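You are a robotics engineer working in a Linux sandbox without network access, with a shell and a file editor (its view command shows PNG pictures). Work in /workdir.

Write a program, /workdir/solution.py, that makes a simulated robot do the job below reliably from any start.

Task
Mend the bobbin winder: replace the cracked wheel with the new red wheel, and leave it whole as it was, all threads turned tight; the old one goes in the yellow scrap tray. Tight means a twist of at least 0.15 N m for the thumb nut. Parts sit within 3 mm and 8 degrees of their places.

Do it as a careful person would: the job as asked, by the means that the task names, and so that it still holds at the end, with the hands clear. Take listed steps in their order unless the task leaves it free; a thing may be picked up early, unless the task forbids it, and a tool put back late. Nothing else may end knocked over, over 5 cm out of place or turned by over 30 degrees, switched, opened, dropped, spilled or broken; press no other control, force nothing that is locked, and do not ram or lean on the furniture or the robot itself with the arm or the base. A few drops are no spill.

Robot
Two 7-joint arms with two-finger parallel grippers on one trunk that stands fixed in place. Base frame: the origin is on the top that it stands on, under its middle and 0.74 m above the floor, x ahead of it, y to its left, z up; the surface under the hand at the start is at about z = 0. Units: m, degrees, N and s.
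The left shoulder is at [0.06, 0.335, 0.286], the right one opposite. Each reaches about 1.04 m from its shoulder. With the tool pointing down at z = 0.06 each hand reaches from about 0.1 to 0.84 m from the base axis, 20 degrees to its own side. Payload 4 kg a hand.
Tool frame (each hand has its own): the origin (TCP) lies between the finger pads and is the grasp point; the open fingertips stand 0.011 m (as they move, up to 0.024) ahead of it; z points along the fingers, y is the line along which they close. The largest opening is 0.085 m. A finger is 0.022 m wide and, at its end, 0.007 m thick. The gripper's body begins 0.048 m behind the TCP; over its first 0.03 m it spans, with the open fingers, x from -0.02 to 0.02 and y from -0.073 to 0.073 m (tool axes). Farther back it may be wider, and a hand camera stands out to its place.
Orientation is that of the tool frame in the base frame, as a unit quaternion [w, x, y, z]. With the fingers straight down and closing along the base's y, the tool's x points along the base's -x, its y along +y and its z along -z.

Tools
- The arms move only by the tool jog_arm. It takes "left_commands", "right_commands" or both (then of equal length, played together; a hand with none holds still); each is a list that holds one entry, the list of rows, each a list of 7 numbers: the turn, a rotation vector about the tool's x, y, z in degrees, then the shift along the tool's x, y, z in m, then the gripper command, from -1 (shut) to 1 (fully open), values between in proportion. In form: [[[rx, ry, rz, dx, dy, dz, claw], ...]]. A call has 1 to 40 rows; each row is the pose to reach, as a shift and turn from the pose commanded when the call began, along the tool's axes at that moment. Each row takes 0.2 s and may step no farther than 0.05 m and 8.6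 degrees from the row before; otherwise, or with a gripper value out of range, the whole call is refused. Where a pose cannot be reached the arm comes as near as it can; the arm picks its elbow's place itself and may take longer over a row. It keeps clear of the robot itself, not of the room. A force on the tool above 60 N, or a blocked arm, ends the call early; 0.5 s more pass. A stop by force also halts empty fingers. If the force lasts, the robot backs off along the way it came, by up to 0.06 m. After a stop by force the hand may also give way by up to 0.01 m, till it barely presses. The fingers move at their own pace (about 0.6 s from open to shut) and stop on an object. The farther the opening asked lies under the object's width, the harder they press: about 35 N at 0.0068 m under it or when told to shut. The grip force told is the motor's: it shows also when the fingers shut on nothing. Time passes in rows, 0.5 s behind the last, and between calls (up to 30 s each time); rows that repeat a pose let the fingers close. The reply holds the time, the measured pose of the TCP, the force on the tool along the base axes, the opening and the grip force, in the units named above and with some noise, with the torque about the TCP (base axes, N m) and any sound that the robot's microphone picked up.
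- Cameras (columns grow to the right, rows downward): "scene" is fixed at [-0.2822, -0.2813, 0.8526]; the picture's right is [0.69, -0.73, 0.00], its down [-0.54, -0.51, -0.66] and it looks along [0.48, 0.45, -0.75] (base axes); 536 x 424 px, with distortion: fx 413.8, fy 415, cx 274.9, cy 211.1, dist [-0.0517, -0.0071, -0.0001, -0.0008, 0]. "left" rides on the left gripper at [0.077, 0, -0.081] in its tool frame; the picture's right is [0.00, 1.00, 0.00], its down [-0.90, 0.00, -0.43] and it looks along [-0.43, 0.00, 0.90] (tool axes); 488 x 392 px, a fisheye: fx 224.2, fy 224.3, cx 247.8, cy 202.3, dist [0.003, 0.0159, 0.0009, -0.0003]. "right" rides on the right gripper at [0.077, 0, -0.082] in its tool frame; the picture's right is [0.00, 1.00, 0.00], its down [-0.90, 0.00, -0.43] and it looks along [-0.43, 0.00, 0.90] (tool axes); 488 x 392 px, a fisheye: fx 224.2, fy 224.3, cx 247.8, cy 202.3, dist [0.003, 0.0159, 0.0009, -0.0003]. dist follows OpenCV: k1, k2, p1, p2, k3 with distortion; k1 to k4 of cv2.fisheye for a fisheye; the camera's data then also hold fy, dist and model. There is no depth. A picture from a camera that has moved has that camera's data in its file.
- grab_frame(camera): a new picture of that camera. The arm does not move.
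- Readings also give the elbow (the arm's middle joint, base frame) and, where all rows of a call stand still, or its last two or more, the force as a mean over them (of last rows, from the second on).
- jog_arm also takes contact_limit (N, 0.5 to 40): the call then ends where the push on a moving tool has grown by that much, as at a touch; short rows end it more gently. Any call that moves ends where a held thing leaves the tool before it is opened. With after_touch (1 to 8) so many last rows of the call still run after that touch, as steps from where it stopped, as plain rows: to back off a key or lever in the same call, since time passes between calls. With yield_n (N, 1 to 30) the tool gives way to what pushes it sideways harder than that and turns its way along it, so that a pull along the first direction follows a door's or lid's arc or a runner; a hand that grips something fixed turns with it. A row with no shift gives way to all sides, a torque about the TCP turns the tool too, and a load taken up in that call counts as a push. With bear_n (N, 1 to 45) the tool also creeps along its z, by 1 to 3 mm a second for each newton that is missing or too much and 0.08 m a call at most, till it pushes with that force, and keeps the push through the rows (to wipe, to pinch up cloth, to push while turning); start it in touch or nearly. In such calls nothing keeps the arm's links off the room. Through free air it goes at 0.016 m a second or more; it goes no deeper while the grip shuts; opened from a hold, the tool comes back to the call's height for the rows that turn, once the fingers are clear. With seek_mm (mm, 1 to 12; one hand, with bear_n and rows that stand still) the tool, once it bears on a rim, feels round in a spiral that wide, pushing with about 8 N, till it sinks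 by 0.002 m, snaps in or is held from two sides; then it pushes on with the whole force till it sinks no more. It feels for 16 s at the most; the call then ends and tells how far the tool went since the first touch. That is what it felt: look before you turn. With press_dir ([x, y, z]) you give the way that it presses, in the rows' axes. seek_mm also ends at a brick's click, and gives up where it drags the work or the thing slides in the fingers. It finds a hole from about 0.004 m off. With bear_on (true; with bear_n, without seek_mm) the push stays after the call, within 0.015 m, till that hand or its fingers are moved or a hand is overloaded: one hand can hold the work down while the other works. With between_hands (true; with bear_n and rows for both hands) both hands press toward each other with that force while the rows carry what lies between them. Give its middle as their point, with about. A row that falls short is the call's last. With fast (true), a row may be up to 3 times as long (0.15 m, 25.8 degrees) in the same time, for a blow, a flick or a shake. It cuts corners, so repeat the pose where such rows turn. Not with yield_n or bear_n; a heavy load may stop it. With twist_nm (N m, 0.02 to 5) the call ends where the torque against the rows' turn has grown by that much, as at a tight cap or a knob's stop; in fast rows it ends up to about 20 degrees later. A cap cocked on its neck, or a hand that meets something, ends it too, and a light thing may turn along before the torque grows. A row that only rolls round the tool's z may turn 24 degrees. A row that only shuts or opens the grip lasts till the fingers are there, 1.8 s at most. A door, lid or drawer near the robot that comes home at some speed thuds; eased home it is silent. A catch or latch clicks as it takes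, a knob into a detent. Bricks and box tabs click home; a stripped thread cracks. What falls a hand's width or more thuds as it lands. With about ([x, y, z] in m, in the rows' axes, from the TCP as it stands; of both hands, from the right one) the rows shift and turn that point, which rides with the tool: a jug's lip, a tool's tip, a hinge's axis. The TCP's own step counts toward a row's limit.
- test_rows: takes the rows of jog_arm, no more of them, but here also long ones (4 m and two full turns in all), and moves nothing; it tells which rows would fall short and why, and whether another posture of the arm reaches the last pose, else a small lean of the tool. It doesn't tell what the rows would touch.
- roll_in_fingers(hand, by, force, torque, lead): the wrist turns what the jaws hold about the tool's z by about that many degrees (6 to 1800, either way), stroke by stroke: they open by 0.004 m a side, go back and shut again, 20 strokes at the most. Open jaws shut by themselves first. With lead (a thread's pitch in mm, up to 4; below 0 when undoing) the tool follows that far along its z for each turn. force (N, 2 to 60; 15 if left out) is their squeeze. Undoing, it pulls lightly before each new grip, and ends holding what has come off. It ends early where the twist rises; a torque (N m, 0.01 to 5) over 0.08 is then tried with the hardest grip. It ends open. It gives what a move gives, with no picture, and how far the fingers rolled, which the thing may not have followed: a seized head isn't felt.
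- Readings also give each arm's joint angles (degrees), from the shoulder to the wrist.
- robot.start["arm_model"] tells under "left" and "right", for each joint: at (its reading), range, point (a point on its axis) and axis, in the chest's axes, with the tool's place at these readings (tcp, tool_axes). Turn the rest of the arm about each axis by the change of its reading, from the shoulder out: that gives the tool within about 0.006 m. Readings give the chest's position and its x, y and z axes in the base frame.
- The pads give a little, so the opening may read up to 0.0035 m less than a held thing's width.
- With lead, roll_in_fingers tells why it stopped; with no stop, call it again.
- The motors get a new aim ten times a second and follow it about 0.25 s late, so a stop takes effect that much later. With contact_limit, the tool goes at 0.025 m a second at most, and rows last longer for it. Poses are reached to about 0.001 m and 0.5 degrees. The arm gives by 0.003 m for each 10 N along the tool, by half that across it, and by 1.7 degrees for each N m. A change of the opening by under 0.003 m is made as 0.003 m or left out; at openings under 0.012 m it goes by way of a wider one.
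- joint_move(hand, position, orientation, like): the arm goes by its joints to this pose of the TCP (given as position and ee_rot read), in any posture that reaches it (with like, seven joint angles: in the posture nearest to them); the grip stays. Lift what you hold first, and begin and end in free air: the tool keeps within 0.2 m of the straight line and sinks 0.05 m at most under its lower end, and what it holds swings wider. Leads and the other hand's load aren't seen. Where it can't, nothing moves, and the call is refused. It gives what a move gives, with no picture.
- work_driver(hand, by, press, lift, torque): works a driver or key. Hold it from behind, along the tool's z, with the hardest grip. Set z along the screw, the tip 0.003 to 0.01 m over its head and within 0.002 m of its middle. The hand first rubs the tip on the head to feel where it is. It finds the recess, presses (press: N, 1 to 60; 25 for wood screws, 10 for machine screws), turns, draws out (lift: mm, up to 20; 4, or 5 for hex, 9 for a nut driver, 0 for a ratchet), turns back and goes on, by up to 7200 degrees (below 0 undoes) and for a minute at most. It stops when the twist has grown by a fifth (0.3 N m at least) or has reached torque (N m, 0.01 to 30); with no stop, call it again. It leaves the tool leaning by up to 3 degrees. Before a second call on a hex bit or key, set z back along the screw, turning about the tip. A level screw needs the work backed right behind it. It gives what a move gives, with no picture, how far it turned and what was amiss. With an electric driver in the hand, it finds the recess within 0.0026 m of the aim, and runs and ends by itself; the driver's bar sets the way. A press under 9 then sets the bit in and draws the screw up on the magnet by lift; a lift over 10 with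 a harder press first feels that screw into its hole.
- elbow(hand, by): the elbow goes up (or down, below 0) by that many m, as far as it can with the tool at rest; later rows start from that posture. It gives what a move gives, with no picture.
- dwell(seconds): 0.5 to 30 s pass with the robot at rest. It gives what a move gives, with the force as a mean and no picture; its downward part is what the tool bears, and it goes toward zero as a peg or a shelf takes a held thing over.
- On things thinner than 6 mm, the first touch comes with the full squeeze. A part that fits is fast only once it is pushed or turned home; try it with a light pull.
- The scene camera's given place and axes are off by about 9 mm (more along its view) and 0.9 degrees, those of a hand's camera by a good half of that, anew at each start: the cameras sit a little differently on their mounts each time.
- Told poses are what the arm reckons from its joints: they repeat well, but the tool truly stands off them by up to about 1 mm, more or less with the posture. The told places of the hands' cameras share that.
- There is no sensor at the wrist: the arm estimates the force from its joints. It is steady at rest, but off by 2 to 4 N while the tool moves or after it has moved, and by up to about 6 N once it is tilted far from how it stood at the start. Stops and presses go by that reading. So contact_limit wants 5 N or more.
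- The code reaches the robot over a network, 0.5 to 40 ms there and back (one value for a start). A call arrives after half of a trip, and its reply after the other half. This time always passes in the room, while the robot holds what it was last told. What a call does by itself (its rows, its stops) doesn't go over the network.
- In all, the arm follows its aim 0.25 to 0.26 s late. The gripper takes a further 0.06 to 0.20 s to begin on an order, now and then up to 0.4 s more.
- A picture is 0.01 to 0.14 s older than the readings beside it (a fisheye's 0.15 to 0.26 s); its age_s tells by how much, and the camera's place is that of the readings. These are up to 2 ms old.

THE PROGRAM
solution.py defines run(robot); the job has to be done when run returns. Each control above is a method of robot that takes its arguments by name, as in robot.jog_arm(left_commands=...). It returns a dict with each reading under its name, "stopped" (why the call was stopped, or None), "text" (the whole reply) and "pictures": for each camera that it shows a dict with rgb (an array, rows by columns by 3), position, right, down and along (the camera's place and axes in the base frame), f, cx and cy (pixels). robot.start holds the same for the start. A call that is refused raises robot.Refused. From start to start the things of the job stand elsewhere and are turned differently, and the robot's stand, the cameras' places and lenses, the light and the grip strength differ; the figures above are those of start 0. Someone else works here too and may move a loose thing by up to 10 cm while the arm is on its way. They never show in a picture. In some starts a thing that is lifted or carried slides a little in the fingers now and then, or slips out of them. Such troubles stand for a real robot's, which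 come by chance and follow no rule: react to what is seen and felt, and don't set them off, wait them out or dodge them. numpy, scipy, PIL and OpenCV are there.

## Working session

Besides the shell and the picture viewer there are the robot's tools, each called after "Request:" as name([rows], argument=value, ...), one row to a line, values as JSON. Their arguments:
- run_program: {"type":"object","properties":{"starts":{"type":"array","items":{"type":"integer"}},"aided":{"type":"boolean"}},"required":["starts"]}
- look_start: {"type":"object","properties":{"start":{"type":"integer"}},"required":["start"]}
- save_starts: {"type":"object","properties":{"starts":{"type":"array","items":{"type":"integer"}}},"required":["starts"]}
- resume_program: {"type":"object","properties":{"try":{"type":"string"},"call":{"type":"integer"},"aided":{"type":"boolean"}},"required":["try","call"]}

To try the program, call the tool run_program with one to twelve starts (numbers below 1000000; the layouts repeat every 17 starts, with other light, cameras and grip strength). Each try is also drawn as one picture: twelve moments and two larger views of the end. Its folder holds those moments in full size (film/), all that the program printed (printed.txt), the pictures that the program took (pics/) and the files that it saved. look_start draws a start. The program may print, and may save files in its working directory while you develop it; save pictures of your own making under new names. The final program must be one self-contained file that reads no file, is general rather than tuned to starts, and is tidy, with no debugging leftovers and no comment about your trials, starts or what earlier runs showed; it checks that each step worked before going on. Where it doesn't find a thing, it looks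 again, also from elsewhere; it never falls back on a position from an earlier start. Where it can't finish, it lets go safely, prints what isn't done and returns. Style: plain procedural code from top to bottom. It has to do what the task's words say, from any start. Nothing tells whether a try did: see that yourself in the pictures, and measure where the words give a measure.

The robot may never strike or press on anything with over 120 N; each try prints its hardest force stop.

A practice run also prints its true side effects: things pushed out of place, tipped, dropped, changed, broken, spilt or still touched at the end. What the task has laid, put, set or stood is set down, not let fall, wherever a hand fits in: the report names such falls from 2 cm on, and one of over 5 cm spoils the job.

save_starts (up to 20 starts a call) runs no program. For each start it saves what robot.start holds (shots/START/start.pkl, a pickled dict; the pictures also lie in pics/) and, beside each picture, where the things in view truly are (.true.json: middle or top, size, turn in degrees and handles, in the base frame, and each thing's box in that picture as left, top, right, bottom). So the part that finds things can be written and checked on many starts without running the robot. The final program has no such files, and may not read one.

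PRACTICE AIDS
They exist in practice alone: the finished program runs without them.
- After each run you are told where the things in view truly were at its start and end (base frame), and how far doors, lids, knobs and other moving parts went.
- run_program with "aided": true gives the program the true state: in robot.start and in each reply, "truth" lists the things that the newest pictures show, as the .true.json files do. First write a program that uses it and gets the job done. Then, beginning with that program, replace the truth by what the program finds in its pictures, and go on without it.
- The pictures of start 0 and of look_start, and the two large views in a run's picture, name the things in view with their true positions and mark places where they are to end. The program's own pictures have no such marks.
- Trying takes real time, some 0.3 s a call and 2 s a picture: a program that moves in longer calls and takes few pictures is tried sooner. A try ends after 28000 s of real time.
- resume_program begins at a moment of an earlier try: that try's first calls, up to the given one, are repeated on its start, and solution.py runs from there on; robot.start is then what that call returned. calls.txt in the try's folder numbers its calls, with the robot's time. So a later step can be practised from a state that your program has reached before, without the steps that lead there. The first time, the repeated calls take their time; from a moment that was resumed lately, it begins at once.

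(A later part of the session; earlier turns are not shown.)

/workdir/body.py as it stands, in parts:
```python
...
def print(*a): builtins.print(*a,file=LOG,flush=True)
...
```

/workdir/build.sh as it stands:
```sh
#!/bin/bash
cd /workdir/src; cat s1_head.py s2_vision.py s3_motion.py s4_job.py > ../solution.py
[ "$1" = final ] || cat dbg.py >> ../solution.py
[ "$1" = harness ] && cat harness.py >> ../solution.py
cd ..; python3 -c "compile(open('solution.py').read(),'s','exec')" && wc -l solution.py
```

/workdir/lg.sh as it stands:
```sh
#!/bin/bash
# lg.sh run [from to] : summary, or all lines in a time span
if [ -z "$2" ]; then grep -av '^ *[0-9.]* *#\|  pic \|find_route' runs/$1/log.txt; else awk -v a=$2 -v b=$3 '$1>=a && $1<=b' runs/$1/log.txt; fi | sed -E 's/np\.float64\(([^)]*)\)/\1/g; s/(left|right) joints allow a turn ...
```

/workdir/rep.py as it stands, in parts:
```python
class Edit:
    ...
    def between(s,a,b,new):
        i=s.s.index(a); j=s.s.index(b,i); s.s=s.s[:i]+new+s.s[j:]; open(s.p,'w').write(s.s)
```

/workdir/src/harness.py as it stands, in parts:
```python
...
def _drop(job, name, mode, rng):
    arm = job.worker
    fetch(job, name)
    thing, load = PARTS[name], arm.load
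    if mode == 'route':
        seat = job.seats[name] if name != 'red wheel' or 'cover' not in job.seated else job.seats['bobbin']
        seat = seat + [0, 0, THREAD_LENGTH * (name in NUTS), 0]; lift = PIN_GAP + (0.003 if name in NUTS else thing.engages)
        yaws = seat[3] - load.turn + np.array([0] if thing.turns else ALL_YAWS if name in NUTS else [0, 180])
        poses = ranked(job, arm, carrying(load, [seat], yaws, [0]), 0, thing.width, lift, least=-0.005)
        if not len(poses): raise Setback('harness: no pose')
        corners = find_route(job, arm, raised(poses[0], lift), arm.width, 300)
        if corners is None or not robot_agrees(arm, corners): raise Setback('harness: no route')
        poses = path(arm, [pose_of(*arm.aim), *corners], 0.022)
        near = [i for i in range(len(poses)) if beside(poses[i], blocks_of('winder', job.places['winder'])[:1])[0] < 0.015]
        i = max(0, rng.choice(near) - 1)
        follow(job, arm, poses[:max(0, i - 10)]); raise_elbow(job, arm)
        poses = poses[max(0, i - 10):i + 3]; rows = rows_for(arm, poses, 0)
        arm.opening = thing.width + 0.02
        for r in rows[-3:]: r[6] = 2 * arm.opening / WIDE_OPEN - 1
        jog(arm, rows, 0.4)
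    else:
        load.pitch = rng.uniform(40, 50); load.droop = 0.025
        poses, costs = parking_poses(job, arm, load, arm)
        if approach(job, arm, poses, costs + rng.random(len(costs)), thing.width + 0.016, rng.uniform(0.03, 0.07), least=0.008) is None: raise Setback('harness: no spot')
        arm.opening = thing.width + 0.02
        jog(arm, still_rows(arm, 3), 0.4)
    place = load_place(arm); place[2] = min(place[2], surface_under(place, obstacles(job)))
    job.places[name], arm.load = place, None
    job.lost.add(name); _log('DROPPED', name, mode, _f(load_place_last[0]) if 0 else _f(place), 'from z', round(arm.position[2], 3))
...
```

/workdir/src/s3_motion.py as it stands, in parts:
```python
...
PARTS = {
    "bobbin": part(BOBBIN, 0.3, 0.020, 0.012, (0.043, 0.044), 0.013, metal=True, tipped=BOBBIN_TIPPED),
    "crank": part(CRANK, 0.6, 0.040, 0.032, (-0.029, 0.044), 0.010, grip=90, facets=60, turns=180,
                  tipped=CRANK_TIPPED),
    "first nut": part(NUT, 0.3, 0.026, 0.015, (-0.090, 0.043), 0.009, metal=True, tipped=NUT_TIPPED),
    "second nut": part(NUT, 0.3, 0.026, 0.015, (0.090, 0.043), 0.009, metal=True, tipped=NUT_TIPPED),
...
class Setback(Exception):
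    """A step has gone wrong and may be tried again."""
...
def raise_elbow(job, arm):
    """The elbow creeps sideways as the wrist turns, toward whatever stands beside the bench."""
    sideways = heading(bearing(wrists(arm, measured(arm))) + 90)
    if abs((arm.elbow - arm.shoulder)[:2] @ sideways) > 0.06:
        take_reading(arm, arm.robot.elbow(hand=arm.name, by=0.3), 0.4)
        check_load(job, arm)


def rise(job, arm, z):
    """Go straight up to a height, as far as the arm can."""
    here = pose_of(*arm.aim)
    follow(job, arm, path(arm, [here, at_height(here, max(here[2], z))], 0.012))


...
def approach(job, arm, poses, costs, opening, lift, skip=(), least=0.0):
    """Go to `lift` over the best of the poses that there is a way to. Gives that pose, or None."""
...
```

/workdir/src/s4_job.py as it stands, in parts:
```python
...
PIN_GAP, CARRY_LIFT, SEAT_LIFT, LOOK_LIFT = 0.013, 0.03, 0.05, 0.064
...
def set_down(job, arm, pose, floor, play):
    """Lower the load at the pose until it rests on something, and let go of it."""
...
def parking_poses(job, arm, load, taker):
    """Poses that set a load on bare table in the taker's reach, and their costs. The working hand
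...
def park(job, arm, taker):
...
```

```bash
cd /workdir && cat > /tmp/e2.py <<'EOF'
from rep import Edit
e=Edit('s3_motion.py')
e('def raise_elbow(job, arm):','def raise_elbow(job, arm, leeway=0.06):')
e('@ sideways) > 0.06:','@ sideways) > leeway:')
e=Edit('s4_job.py')
e('''        rise(job, arm, arm.home[2])
''','''        raise_elbow(job, arm, 0.02)
        rise(job, arm, arm.home[2])
''')
e('6 * (turn % facets > 0)','25 * (turn % facets > 0)')
e.between('def park(job, arm, taker):','    set_down(job, arm, pose, 0, 0.014)','''def park(job, arm, taker):
    """Set the load on bare table. A hand that cannot swing a tipped part upright swings it part way."""
    load = arm.load
    for load.pitch in load.pitch * np.array([1, 0.85, 0.7, 0.4, 0] if load.askew else [1]):
        poses, costs = parking_poses(job, arm, load, taker)
        pose = approach(job, arm, poses, costs, PARTS[load.name].width + 0.016, CARRY_LIFT + load.droop, least=0.008)
        if pose is not None:
            break
    else:
        raise Setback(f"there is no room to set the {load.name} down")
''')
EOF
PYTHONPATH=. python3 /tmp/e2.py
sed -i "s/load.pitch = rng.uniform(40, 50); load.droop = 0.025/load.pitch = rng.uniform(40, 50); load.droop = 0.025; load.askew = True/" src/harness.py
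cat > /tmp/pf.py <<'EOF'
import re
print(open('/workdir/fake.py').read()[:6000])
EOF
python3 /tmp/pf.py
```

```text
"""Kinematic stand-in: tests planning only. usage: fake.py layout[:seed] ..."""
import os; os.environ["OMP_NUM_THREADS"]=os.environ["OPENBLAS_NUM_THREADS"]="1"
import sys,json,glob,pickle,time,numpy as np,cv2
from dev import module
from types import SimpleNamespace as NS
from scipy.spatial.transform import Rotation
np.set_printoptions(suppress=True)
def layout(s):
    T={}
    for f in glob.glob(f'shots/{s}/pics/*.true.json'):
        for t in json.load(open(f))['things']:
            if 'centre' in t: T[t['name']]=np.array([*t['centre'][:2],0,t['yaw']],float)
    l=T['leaflet']; a=np.radians(l[3]); l[:2]-=0.099*np.array([-np.sin(a),np.cos(a)])
    return {'winder':T['winder cover'],'leaflet':l,'tray':T['yellow scrap tray'],'red wheel':T['red wheel']}
def simulate(s,seed=0,verbose=False):
    g=module('s1_head.py','s2_vision.py','s3_motion.py','s4_job.py'); G=NS(**g); W=layout(s); rng=np.random.default_rng(seed)
    for n in G.PARTS:
        if n!='red wheel': W[n]=G.seat_of(W['winder'],n)
    st=pickle.load(open(f'shots/{s}/start.pkl','rb')); S=NS(t=0,job=None,log=[],trace=[],worst=(1,''),step='',pics=0,thread={n:0 for n in G.NUTS})
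    A={h:NS(p=np.array(st[h+'_position']),r=Rotation.from_quat(np.roll(st[h+'_ee_rot'],-1)),w=0.085,held=None) for h in('left','right')}
    def reply(stopped=None):
        d={'stopped':stopped,'text':'','time_s':S.t}
        for h,a in A.items(): d.update({h+'_position':a.p.copy(),h+'_ee_rot':np.roll(a.r.as_quat(),1),h+'_gripper_width':a.w,h+'_elbow':G.SHOULDERS[h]+[0,0,0.4]})
        return d
    def say(*a):
        S.log.append(' '.join(map(str,a)))
        if verbose: print('%5.0f'%S.t,*a)
    def bump(n,far):
        for _ in range(200):
            p=W[n].copy(); p[:2]+=rng.uniform(0.3*far,far)*G.heading(rng.uniform(0,360)); p[2]=0; p[3]+=rng.uniform(-30,30)
            B=G.obstacles(NS(places={k:v for k,v in W.items() if k!=n})); rim=G.placed(p,G.THINGS[n].rim)
            v=(rim[:,:2]-W['winder'][:2])@G.heading(W['winder'][3]+90)
            if G.beside(rim,B).min()>(0.01 if far>0.07 else 0.0) and v.min()>-0.23: W[n]=p; return True
    class R:
        class Refused(Exception): pass
        start=reply()
        def test_rows(self,**k): return {'text':'every row is in reach'}
        def roll_in_fingers(self,hand,**k):
            A[hand].held=None; A[hand].w=0.034; return reply('torque asked')
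        def jog_arm(self,left_commands=None,right_commands=None,contact_limit=None,**k):
            h='left' if left_commands else 'right'; a=A[h]; rows=np.array((left_commands or right_commands)[0]); p0,r0=a.p.copy(),a.r; prev=np.zeros(7)
            assert len(rows)<=40 and abs(rows[:,6]).max()<=1.0001
            arm=[x for x in (S.job.worker,S.job.helper) if x.name==h][0]
            for row in rows:
                d=(Rotation.from_rotvec(prev[:3],degrees=True).inv()*Rotation.from_rotvec(row[:3],degrees=True)).as_rotvec(degrees=True)
                assert np.linalg.norm(row[3:6]-prev[3:6])<=0.05 and (np.linalg.norm(d)<=8.6 or np.linalg.norm(d[:2])<0.1),(row,prev)
                prev=row; S.t+=0.2; p,r=p0+r0.apply(row[3:6]),r0*Rotation.from_rotvec(row[:3],degrees=True); w=(row[6]+1)*0.0425
                if w>0.01: a.held=None; a.w=w
                elif not a.held and a.w>0.01:
                    tip=a.p+a.r.apply([0,0,0.02]); c=[n for n in G.PARTS if np.linalg.norm(W[n][:3]+[0,0,0.005]-tip)<0.012+(0.04 if n=='cover' and abs(W[n][2]+0.004-tip[2])<0.004 else 0)]
                    c.sort(key=lambda n:abs(W[n][2]+0.004-tip[2])+0.1*np.linalg.norm(W[n][:2]-tip[:2]))
                    a.w=G.PARTS[c[0]].width if c else 0
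                    if c: a.held=(c[0],a.r.inv().apply(W[c[0]][:3]-a.p),W[c[0]][3]-G.pose_of(a.p,a.r)[3])
                if a.held:
                    n,off,turn=a.held; q=p+r.apply(off); seat=G.seat_of(W['winder'],n)
                    floor=seat[2] if G.apart(q,seat)<0.004 else 0.004 if G.apart(q,W['tray'])<0.04 else 0
                    if n in G.NUTS and floor>0.04 and n not in S.job.threaded: floor+=0.006
                    if contact_limit and q[2]<floor-0.0005 and p[2]<a.p[2]: return reply('touch')
                    if contact_limit and n in G.NUTS and S.step=='put_back' and p[2]>a.p[2] and S.thread[n]: return reply('touch')
                    if 'bear_n' in k and n in G.NUTS: S.thread[n]=1
                    W[n]=np.array([*q,G.pose_of(p,r)[3]+turn])
                    if seed and arm.load and not contact_limit and rng.random()<0.004:
                        keep=W[n]; 
                        if bump(n,0.05): S.thread[n]=0; a.held=None; a.w=0; a.p,a.r=p,r; say('SLIP',n,W[n].round(3)); return reply('left')
                a.p,a.r=p,r; pose=G.pose_of(p,r); S.trace.append((h,pose,a.held and a.held[0]))
                if not G.in_reach(S.job,arm,pose) and S.t>9: say('out of reach',h,pose.round(3))
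                if not contact_limit and 'bear_n' not in k and S.t>6 and not (a.held and a.held[0] in S.job.threaded):
                    skip=[n for n in G.PARTS if (a.held and n==a.held[0]) or G.apart(W[n],p)<0.05 and n!='cover' and p[2]<W[n][2]+0.06 or n=='cover' and G.apart(W[n],p)<0.045 and p[2]<W[n][2]+0.05]
                    gap=G.clearance(pose[None],G.hand_balls(arm,a.w),G.obstacles(NS(places=W),skip))[0]
                    if gap<S.worst[0] and not (G.apart(p,W['winder'])<0.1 and p[2]<0.095): S.worst=(round(float(gap),4),S.step,pose.round(3).tolist())
            S.t+=0.5
            return reply()
    def look(arm): S.pics+=1; return NS(told=(np.zeros(3),np.eye(3)))
    def locate(views,shape,*a,**k): return (W['winder'] if shape is G.WINDER else W['leaflet']).copy(),2
    def search_table(job,views,name,around,reach,tipped=None):
        if tipped: return around,-1
        if seed and reach<0.05 and rng.random()<0.12 and not (name=='tray' and not job.active.load) and bump(name,0.1): say('MOVED',name,W[name].round(3))
        p=W[name].copy()
        return (np.array([*p[:2],0,p[3]]),0.3) if G.apart(p,around)<r
```

```bash
cd /workdir && sed -i "s/^_HARNESS = .*/_HARNESS = dict(steps=4, cycles=6, names=['crank', 'first nut', 'first nut'], modes=['route', 'tilt'])/" src/harness.py && ./build.sh harness
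```

```text
1651 solution.py
```

Request:
run_program(starts=[7,11,74,3], aided=true)

```text
start 7: the program ran to its end; ended at 2048 s after 1840 calls; force stops 0; side effects: winder nut0 on the floor; picture: runs/031_start7/film.png
truly, at the start (base frame, m): drive wheel middle [0.21, -0.231, 0.034], turned -45.0 degrees; red wheel middle [0.089, -0.113, 0.006], turned -41.0 degrees; winder cover middle [0.23, -0.252, 0.039], turned -45.0 degrees; crank wheel middle [0.21, -0.231, 0.06], turned -45.0 degrees; orange bobbin middle [0.261, -0.282, 0.05], turned -45.0 degrees; thumb nut middle [0.167, -0.188, 0.05], turned -45.0 degrees; thumb nut middle [0.294, -0.315, 0.05], turned -45.0 degrees; cracked wheel middle [0.242, -0.263, 0.02], turned -45.0 degrees; winder scrap top [0.421, -0.499, 0.004], turned -45.0 degrees; leaflet middle [0.365, 0.015, 0.133], turned -62.0 degrees; yellow scrap tray middle [0.421, -0.499, 0.013], turned -45.0 degrees
truly, at the end (base frame, m): drive wheel middle [0.21, -0.231, 0.034], turned -45.0 degrees; winding spindle middle [0.26, -0.282, 0.036], turned -45.0 degrees; red wheel middle [0.089, -0.113, 0.006], turned -41.0 degrees; winder cover middle [0.23, -0.252, 0.039], turned -45.0 degrees; crank wheel middle [0.321, -0.222, 0.016], turned -45.0 degrees; orange bobbin middle [0.185, -0.358, 0.006], turned -46.0 degrees; thumb nut middle [0.294, -0.315, 0.05], turned -45.0 degrees; cracked wheel middle [0.242, -0.263, 0.02], turned -45.0 degrees; winder scrap top [0.421, -0.499, 0.004], turned -45.0 degrees; leaflet middle [0.365, 0.015, 0.133], turned -62.0 degrees; yellow scrap tray middle [0.421, -0.499, 0.013], turned -45.0 degrees
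Setback: the first nut is caught.
Setback: the first nut is caught.
Setback: the first nut is caught.
Setback: the first nut is caught.
Setback: the first nut is caught.
Setback: the first nut is caught.
Setback: the first nut is caught.
Setback: the first nut is caught.
Setback: the first nut is caught.
Setback: the first nut is caught.
.....X
The winder is mended and the cracked wheel is in the tray.

start 11: the program ran to its end; ended at 1025 s after 786 calls; force stops 0; side effects: none; picture: runs/031_start11/film.png
truly, at the start (base frame, m): drive wheel middle [0.21, -0.231, 0.034], turned -45.0 degrees; red wheel middle [0.172, -0.412, 0.006], turned 58.0 degrees; winder cover middle [0.23, -0.252, 0.039], turned -45.0 degrees; crank wheel middle [0.21, -0.231, 0.06], turned -45.0 degrees; orange bobbin middle [0.261, -0.282, 0.05], turned -45.0 degrees; thumb nut middle [0.167, -0.188, 0.05], turned -45.0 degrees; thumb nut middle [0.294, -0.315, 0.05], turned -45.0 degrees; cracked wheel middle [0.242, -0.263, 0.02], turned -45.0 degrees; winder scrap top [0.421, -0.499, 0.004], turned -45.0 degrees; yellow scrap tray middle [0.421, -0.499, 0.013], turned -45.0 degrees; leaflet middle [0.328, -0.098, 0.133], turned -36.0 degrees
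truly, at the end (base frame, m): drive wheel middle [0.21, -0.231, 0.034], turned -45.0 degrees; winding spindle middle [0.261, -0.282, 0.035], turned -45.0 degrees; red wheel middle [0.172, -0.412, 0.006], turned 58.0 degrees; winder cover middle [0.23, -0.252, 0.039], turned -45.0 degrees; crank wheel middle [-0.01, -0.116, 0.016], turned 135.0 degrees; orange bobbin middle [0.365, -0.297, 0.006], turned -120.0 degrees; thumb nut middle [0.097, -0.193, 0.007], turned -47.0 degrees; thumb nut middle [0.294, -0.315, 0.05], turned -45.0 degrees; cracked wheel middle [0.242, -0.263, 0.02], turned -45.0 degrees; winder scrap top [0.421, -0.499, 0.004], turned -45.0 degrees; leaflet middle [0.328, -0.098, 0.133], turned -36.0 degrees; yellow scrap tray middle [0.421, -0.499, 0.013], turned -45.0 degrees
Setback: the crank is not where it was.
Setback: the crank could not be brought within reach.
Setback: the first nut slipped out of the fingers.
......
The winder is mended and the cracked wheel is in the tray.

start 74: the program ran to its end; ended at 743 s after 554 calls; force stops 0; side effects: none; picture: runs/031_start74/film.png
truly, at the start (base frame, m): drive wheel middle [0.21, -0.231, 0.034], turned -45.0 degrees; winding spindle middle [0.261, -0.282, 0.035], turned -45.0 degrees; red wheel middle [0.263, -0.176, 0.006], turned -139.0 degrees; winder cover middle [0.23, -0.252, 0.039], turned -45.0 degrees; crank wheel middle [0.21, -0.231, 0.06], turned -45.0 degrees; orange bobbin middle [0.261, -0.282, 0.05], turned -45.0 degrees; thumb nut middle [0.167, -0.188, 0.05], turned -45.0 degrees; thumb nut middle [0.294, -0.315, 0.05], turned -45.0 degrees; cracked wheel middle [0.242, -0.263, 0.02], turned -45.0 degrees; winder scrap top [0.421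, -0.499, 0.004], turned -45.0 degrees; leaflet middle [0.352, -0.044, 0.133], turned -48.0 degrees; yellow scrap tray middle [0.421, -0.499, 0.013], turned -45.0 degrees
truly, at the end (base frame, m): drive wheel middle [0.21, -0.231, 0.034], turned -45.0 degrees; winding spindle middle [0.261, -0.282, 0.035], turned -45.0 degrees; red wheel middle [0.263, -0.176, 0.006], turned -139.0 degrees; winder cover middle [0.23, -0.252, 0.039], turned -45.0 degrees; crank wheel middle [0.202, -0.102, 0.016], turned 29.0 degrees; orange bobbin middle [0.186, -0.357, 0.006], turned -45.0 degrees; thumb nut middle [0.007, -0.117, 0.007], turned -28.0 degrees; thumb nut middle [0.294, -0.315, 0.05], turned -45.0 degrees; cracked wheel middle [0.242, -0.263, 0.02], turned -45.0 degrees; winder scrap top [0.421, -0.499, 0.004], turned -45.0 degrees; leaflet middle [0.352, -0.044, 0.133], turned -48.0 degrees; yellow scrap tray middle [0.421, -0.499, 0.013], turned -45.0 degrees
......
The winder is mended and the cracked wheel is in the tray.

start 3: the program ran to its end; ended at 579 s after 425 calls; force stops 0; side effects: none; picture: runs/031_start3/film.png
truly, at the start (base frame, m): drive wheel middle [0.185, 0.188, 0.034], turned -90.0 degrees; winding spindle middle [0.185, 0.116, 0.035], turned -90.0 degrees; red wheel middle [0.003, 0.21, 0.006], turned 159.0 degrees; winder cover middle [0.185, 0.159, 0.039], turned -90.0 degrees; crank wheel middle [0.185, 0.188, 0.06], turned -90.0 degrees; orange bobbin middle [0.185, 0.116, 0.05], turned -90.0 degrees; thumb nut middle [0.185, 0.249, 0.05], turned -90.0 degrees; thumb nut middle [0.185, 0.069, 0.05], turned -90.0 degrees; cracked wheel middle [0.185, 0.143, 0.02], turned -90.0 degrees; winder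 scrap top [0.145, -0.15, 0.004], turned -90.0 degrees; leaflet middle [0.478, 0.202, 0.133], turned -80.0 degrees; yellow scrap tray middle [0.145, -0.15, 0.013], turned -90.0 degrees
truly, at the end (base frame, m): drive wheel middle [0.185, 0.188, 0.034], turned -90.0 degrees; winding spindle middle [0.185, 0.116, 0.035], turned -90.0 degrees; red wheel middle [0.003, 0.21, 0.006], turned 159.0 degrees; winder cover middle [0.185, 0.159, 0.039], turned -90.0 degrees; crank wheel middle [0.094, 0.175, 0.016], turned 60.0 degrees; orange bobbin middle [0.094, 0.099, 0.006], turned -59.0 degrees; thumb nut middle [0.245, 0.31, 0.007], turned -169.0 degrees; thumb nut middle [0.185, 0.069, 0.05], turned -90.0 degrees; cracked wheel middle [0.185, 0.143, 0.02], turned -90.0 degrees; winder scrap top [0.145, -0.15, 0.004], turned -90.0 degrees; leaflet middle [0.478, 0.202, 0.133], turned -80.0 degrees
Setback: the bobbin slipped out of the fingers.
Setback: the crank was not between the fingers.
......
The winder is mended and the cracked wheel is in the tray.
```

```bash
cd /workdir; for s in 7 11 74 3; do echo "--- $s leant: $(grep -ac leant runs/031_start$s/log.txt)"; grep -a 'RESULT' runs/031_start$s/log.txt | cut -c1-110; done; grep -a leant runs/031_start*/log.txt | cut -c1-330 | head; W=150 ./lg.sh 031_start7 0 12 | head -6; T=$(grep -a DROPPED runs/031_start7/log.txt | tail -1 | awk '{print $1}'); echo $T; W=170 ./lg.sh 031_start7 | awk -v a=$T '$1>=a' | grep -a 'DROPPED\|hold \|!!\|search_all' | head -16
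```

```text
--- 7 leant: 0
 379.5 RESULT first nut tilt setbacks 0 took 155 TRUE [0.066, -0.177] z[0.0, 0.015] yaw -87.0 tilt 0 d=[-0.7, 
 532.4 RESULT first nut route setbacks 0 took 144 TRUE [0.065, -0.176] z[0.0, 0.015] yaw -36.0 tilt 0 d=[-0.1,
 647.4 RESULT first nut tilt setbacks 0 took 92 TRUE [0.08, -0.193] z[0.0, 0.015] yaw 46.0 tilt 0 d=[-0.2, 1.0
 817.1 RESULT first nut tilt setbacks 0 took 153 TRUE [0.065, -0.177] z[0.0, 0.015] yaw -55.0 tilt 0 d=[0.2, 0
 880.0 RESULT first nut tilt setbacks 0 took 40 TRUE [0.079, -0.192] z[0.0, 0.015] yaw 53.0 tilt 0 d=[0.5, 0.2
2041.5 RESULT first nut tilt STUCK the first nut is caught
--- 11 leant: 0
 454.9 RESULT crank route setbacks 1 took 212 TRUE [-0.01, -0.119] z[0.0, 0.032] yaw -31.0 tilt 0 d=[-0.6, 1.9
 581.4 RESULT first nut route setbacks 0 took 114 TRUE [0.095, -0.192] z[0.0, 0.015] yaw -45.0 tilt 0 d=[-0.9,
 649.8 RESULT crank tilt setbacks 0 took 42 TRUE [-0.01, -0.116] z[0.0, 0.032] yaw 135.0 tilt 0 d=[-0.4, -1.1]
 788.4 RESULT first nut route setbacks 0 took 125 TRUE [0.097, -0.191] z[0.0, 0.015] yaw -16.0 tilt 0 d=[-2.8,
 842.7 RESULT first nut tilt setbacks 0 took 37 TRUE [0.095, -0.192] z[0.0, 0.015] yaw -33.0 tilt 0 d=[-1.5, 0
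1018.7 RESULT first nut route setbacks 1 took 162 TRUE [0.097, -0.193] z[0.0, 0.015] yaw -47.0 tilt 0 d=[-3.0,
--- 74 leant: 0
 253.2 RESULT crank route setbacks 0 took 27 TRUE [0.201, -0.103] z[0.0, 0.032] yaw 0.0 tilt 0 d=[0.2, 0.0]
 292.8 RESULT crank route setbacks 0 took 28 TRUE [0.2, -0.106] z[0.0, 0.032] yaw 29.0 tilt 0 d=[1.3, 2.5]
 359.6 RESULT crank tilt setbacks 0 took 44 TRUE [0.202, -0.102] z[0.0, 0.032] yaw 29.0 tilt 0 d=[-0.9, -0.9]
 522.2 RESULT first nut route setbacks 0 took 151 TRUE [0.006, -0.116] z[0.0, 0.015] yaw -79.0 tilt 0 d=[-0.1,
 638.0 RESULT first nut route setbacks 0 took 106 TRUE [0.006, -0.117] z[0.0, 0.015] yaw -176.0 tilt 0 d=[0.2,
 734.2 RESULT first nut tilt setbacks 0 took 71 TRUE [0.007, -0.117] z[0.0, 0.015] yaw -28.0 tilt 0 d=[-0.9, -
--- 3 leant: 0
 269.1 RESULT first nut route setbacks 0 took 25 TRUE [0.246, 0.311] z[0.0, 0.015] yaw -7.0 tilt 0 d=[-1.0, -2
 316.9 RESULT first nut tilt setbacks 0 took 29 TRUE [0.245, 0.309] z[0.0, 0.015] yaw 81.0 tilt 0 d=[-0.0, -1.
 361.1 RESULT first nut tilt setbacks 0 took 28 TRUE [0.246, 0.31] z[0.0, 0.015] yaw 147.0 tilt 0 d=[-0.9, -2.
 469.9 RESULT crank route setbacks 0 took 51 TRUE [0.094, 0.175] z[0.0, 0.032] yaw 60.0 tilt 0 d=[0.5, -1.4]
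 508.4 RESULT first nut route setbacks 0 took 26 TRUE [0.246, 0.31] z[0.0, 0.015] yaw 170.0 tilt 0 d=[-0.9, -1
 573.8 RESULT first nut route setbacks 0 took 56 TRUE [0.245, 0.31] z[0.0, 0.015] yaw -169.0 tilt 0 d=[-0.2, -
   0.0 ===== get_ready () real 0
   0.8   #1 r elb 0 {'by': 0.3} [0.3697, -0.5056, 0.3459, 180.1, -0.0] w 0.0852 0.1 F [-0.7, -0.5, -0.1] el [0.11, -0.34, 0.7]  right hand out of reac
   2.3   #2 r jog 5  [0.3696, -0.5055, 0.4004, 180.1, -0.0] w 0.0852 0.1 F [0.9, -0.7, -0.1] el [0.11, -0.34, 0.7]  J[30.0, -320.0]
   6.5   #3 r jog 18  [0.3151, -0.5848, 0.4002, -45.0, -0.2] w 0.0852 0.1 F [0.0, 0.5, 0.8] el [0.11, -0.35, 0.7]  J[180.0, -170.0]
   8.4   #4 l elb 0 {'by': 0.3} [0.456, -0.0591, 0.3621, 180.5, 0.1] w 0.0852 0.0 F [0.8, -1.3, -0.4] el [0.26, 0.18, 0.62]  left hand out of reach, a
   9.1   #5 l jog 1  [0.4561, -0.059, 0.3703, 180.3, 0.1] w 0.0852 0.1 F [1.7, -1.2, -1.4] el [0.26, 0.18, 0.62]  J[50.0, -330.0]
897.4
 897.4 DROPPED first nut tilt [0.0648, -0.1767, 0.0, 45.3] from z 0.071
 918.1 search_all ('first nut', 0, [0.1419, -0.1646, 0.0, 0.0], 0.01, 'TRUE [0.294, -0.315] z[0.043, 0.057] yaw -45.0 tilt 0 d=[-152.1, 150.4]') 
 928.9 search_all ('first nut', 0, [0.296, -0.3327, 0.0566, 0.0], 0.02, 'TRUE [0.294, -0.315] z[0.043, 0.057] yaw -45.0 tilt 0 d=[2.0, -17.7]') cpu 1.1
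 959.2 search_all ('first nut', 0, [0.1406, -0.1657, 0.0, 0.0], 0.07, 'TRUE [0.294, -0.315] z[0.043, 0.057] yaw -45.0 tilt 0 d=[-153.4, 149.3]') cpu 1.0
 984.7 search_all ('first nut', 0, [0.1407, -0.1653, 0.0, 0.0], 0.02, 'TRUE [0.294, -0.315] z[0.043, 0.057] yaw -45.0 tilt 0 d=[-153.3, 149.7]') 
1010.0 search_all ('first nut', 0, [0.1393, -0.1656, 0.0, 0.0], 0.03, 'TRUE [0.294, -0.315] z[0.043, 0.057] yaw -45.0 tilt 0 d=[-154.7, 149.4]') 
1017.6 hold first nut [ 1.9  0.  27.2] pitch 0.0 -> 0 askew
1021.5 !! Setback the first nut is caught in pick
1031.4 search_all ('first nut', 0, [0.143, -0.1651, 0.0, 0.0], 0.11, 'TRUE [0.294, -0.315] z[0.043, 0.057] yaw -45.0 tilt 0 d=[-151.0, 149.9]') 
1043.2 search_all ('first nut', 0, [0.143, -0.1648, 0.0, 0.0], 0.11, 'TRUE [0.294, -0.315] z[0.043, 0.057] yaw -45.0 tilt 0 d=[-151.0, 150.2]') 
1064.4 search_all ('first nut', 0, [0.1419, -0.1657, 0.0, 0.0], 0.1, 'TRUE [0.294, -0.315] z[0.043, 0.057] yaw -45.0 tilt 0 d=[-152.1, 149.3]') 
1085.0 search_all ('first nut', 0, [0.1417, -0.1665, 0.0, 0.0], 0.09, 'TRUE [0.294, -0.315] z[0.043, 0.057] yaw -45.0 tilt 0 d=[-152.3, 148.5]') 
1137.0 search_all ('first nut', 90, [-0.212, -0.153, 0.0, -135.7], -0.2, 'TRUE [-0.278, -0.486] z[-0.741, -0.712] yaw 63.0 tilt 90 d=[66.0, 333.0]') 
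1148.6 hold first nut [-2.5 -0.  26.9] pitch 0.0 -> 0 askew
1152.3 !! Setback the first nut is caught in pick
1163.0 search_all ('first nut', 0, [0.143, -0.1641, 0.0, 0.0], 0.09, 'TRUE [0.294, -0.315] z[0.043, 0.057] yaw -45.0 tilt 0 d=[-151.0, 150.9]') 
```

```bash
cd /workdir && rm -rf src_v7 && cp -r src src_v7 && ./build.sh && awk 'length>120{print FILENAME": "FNR": "length}' src/s*.py
```

```text
1594 solution.py
```

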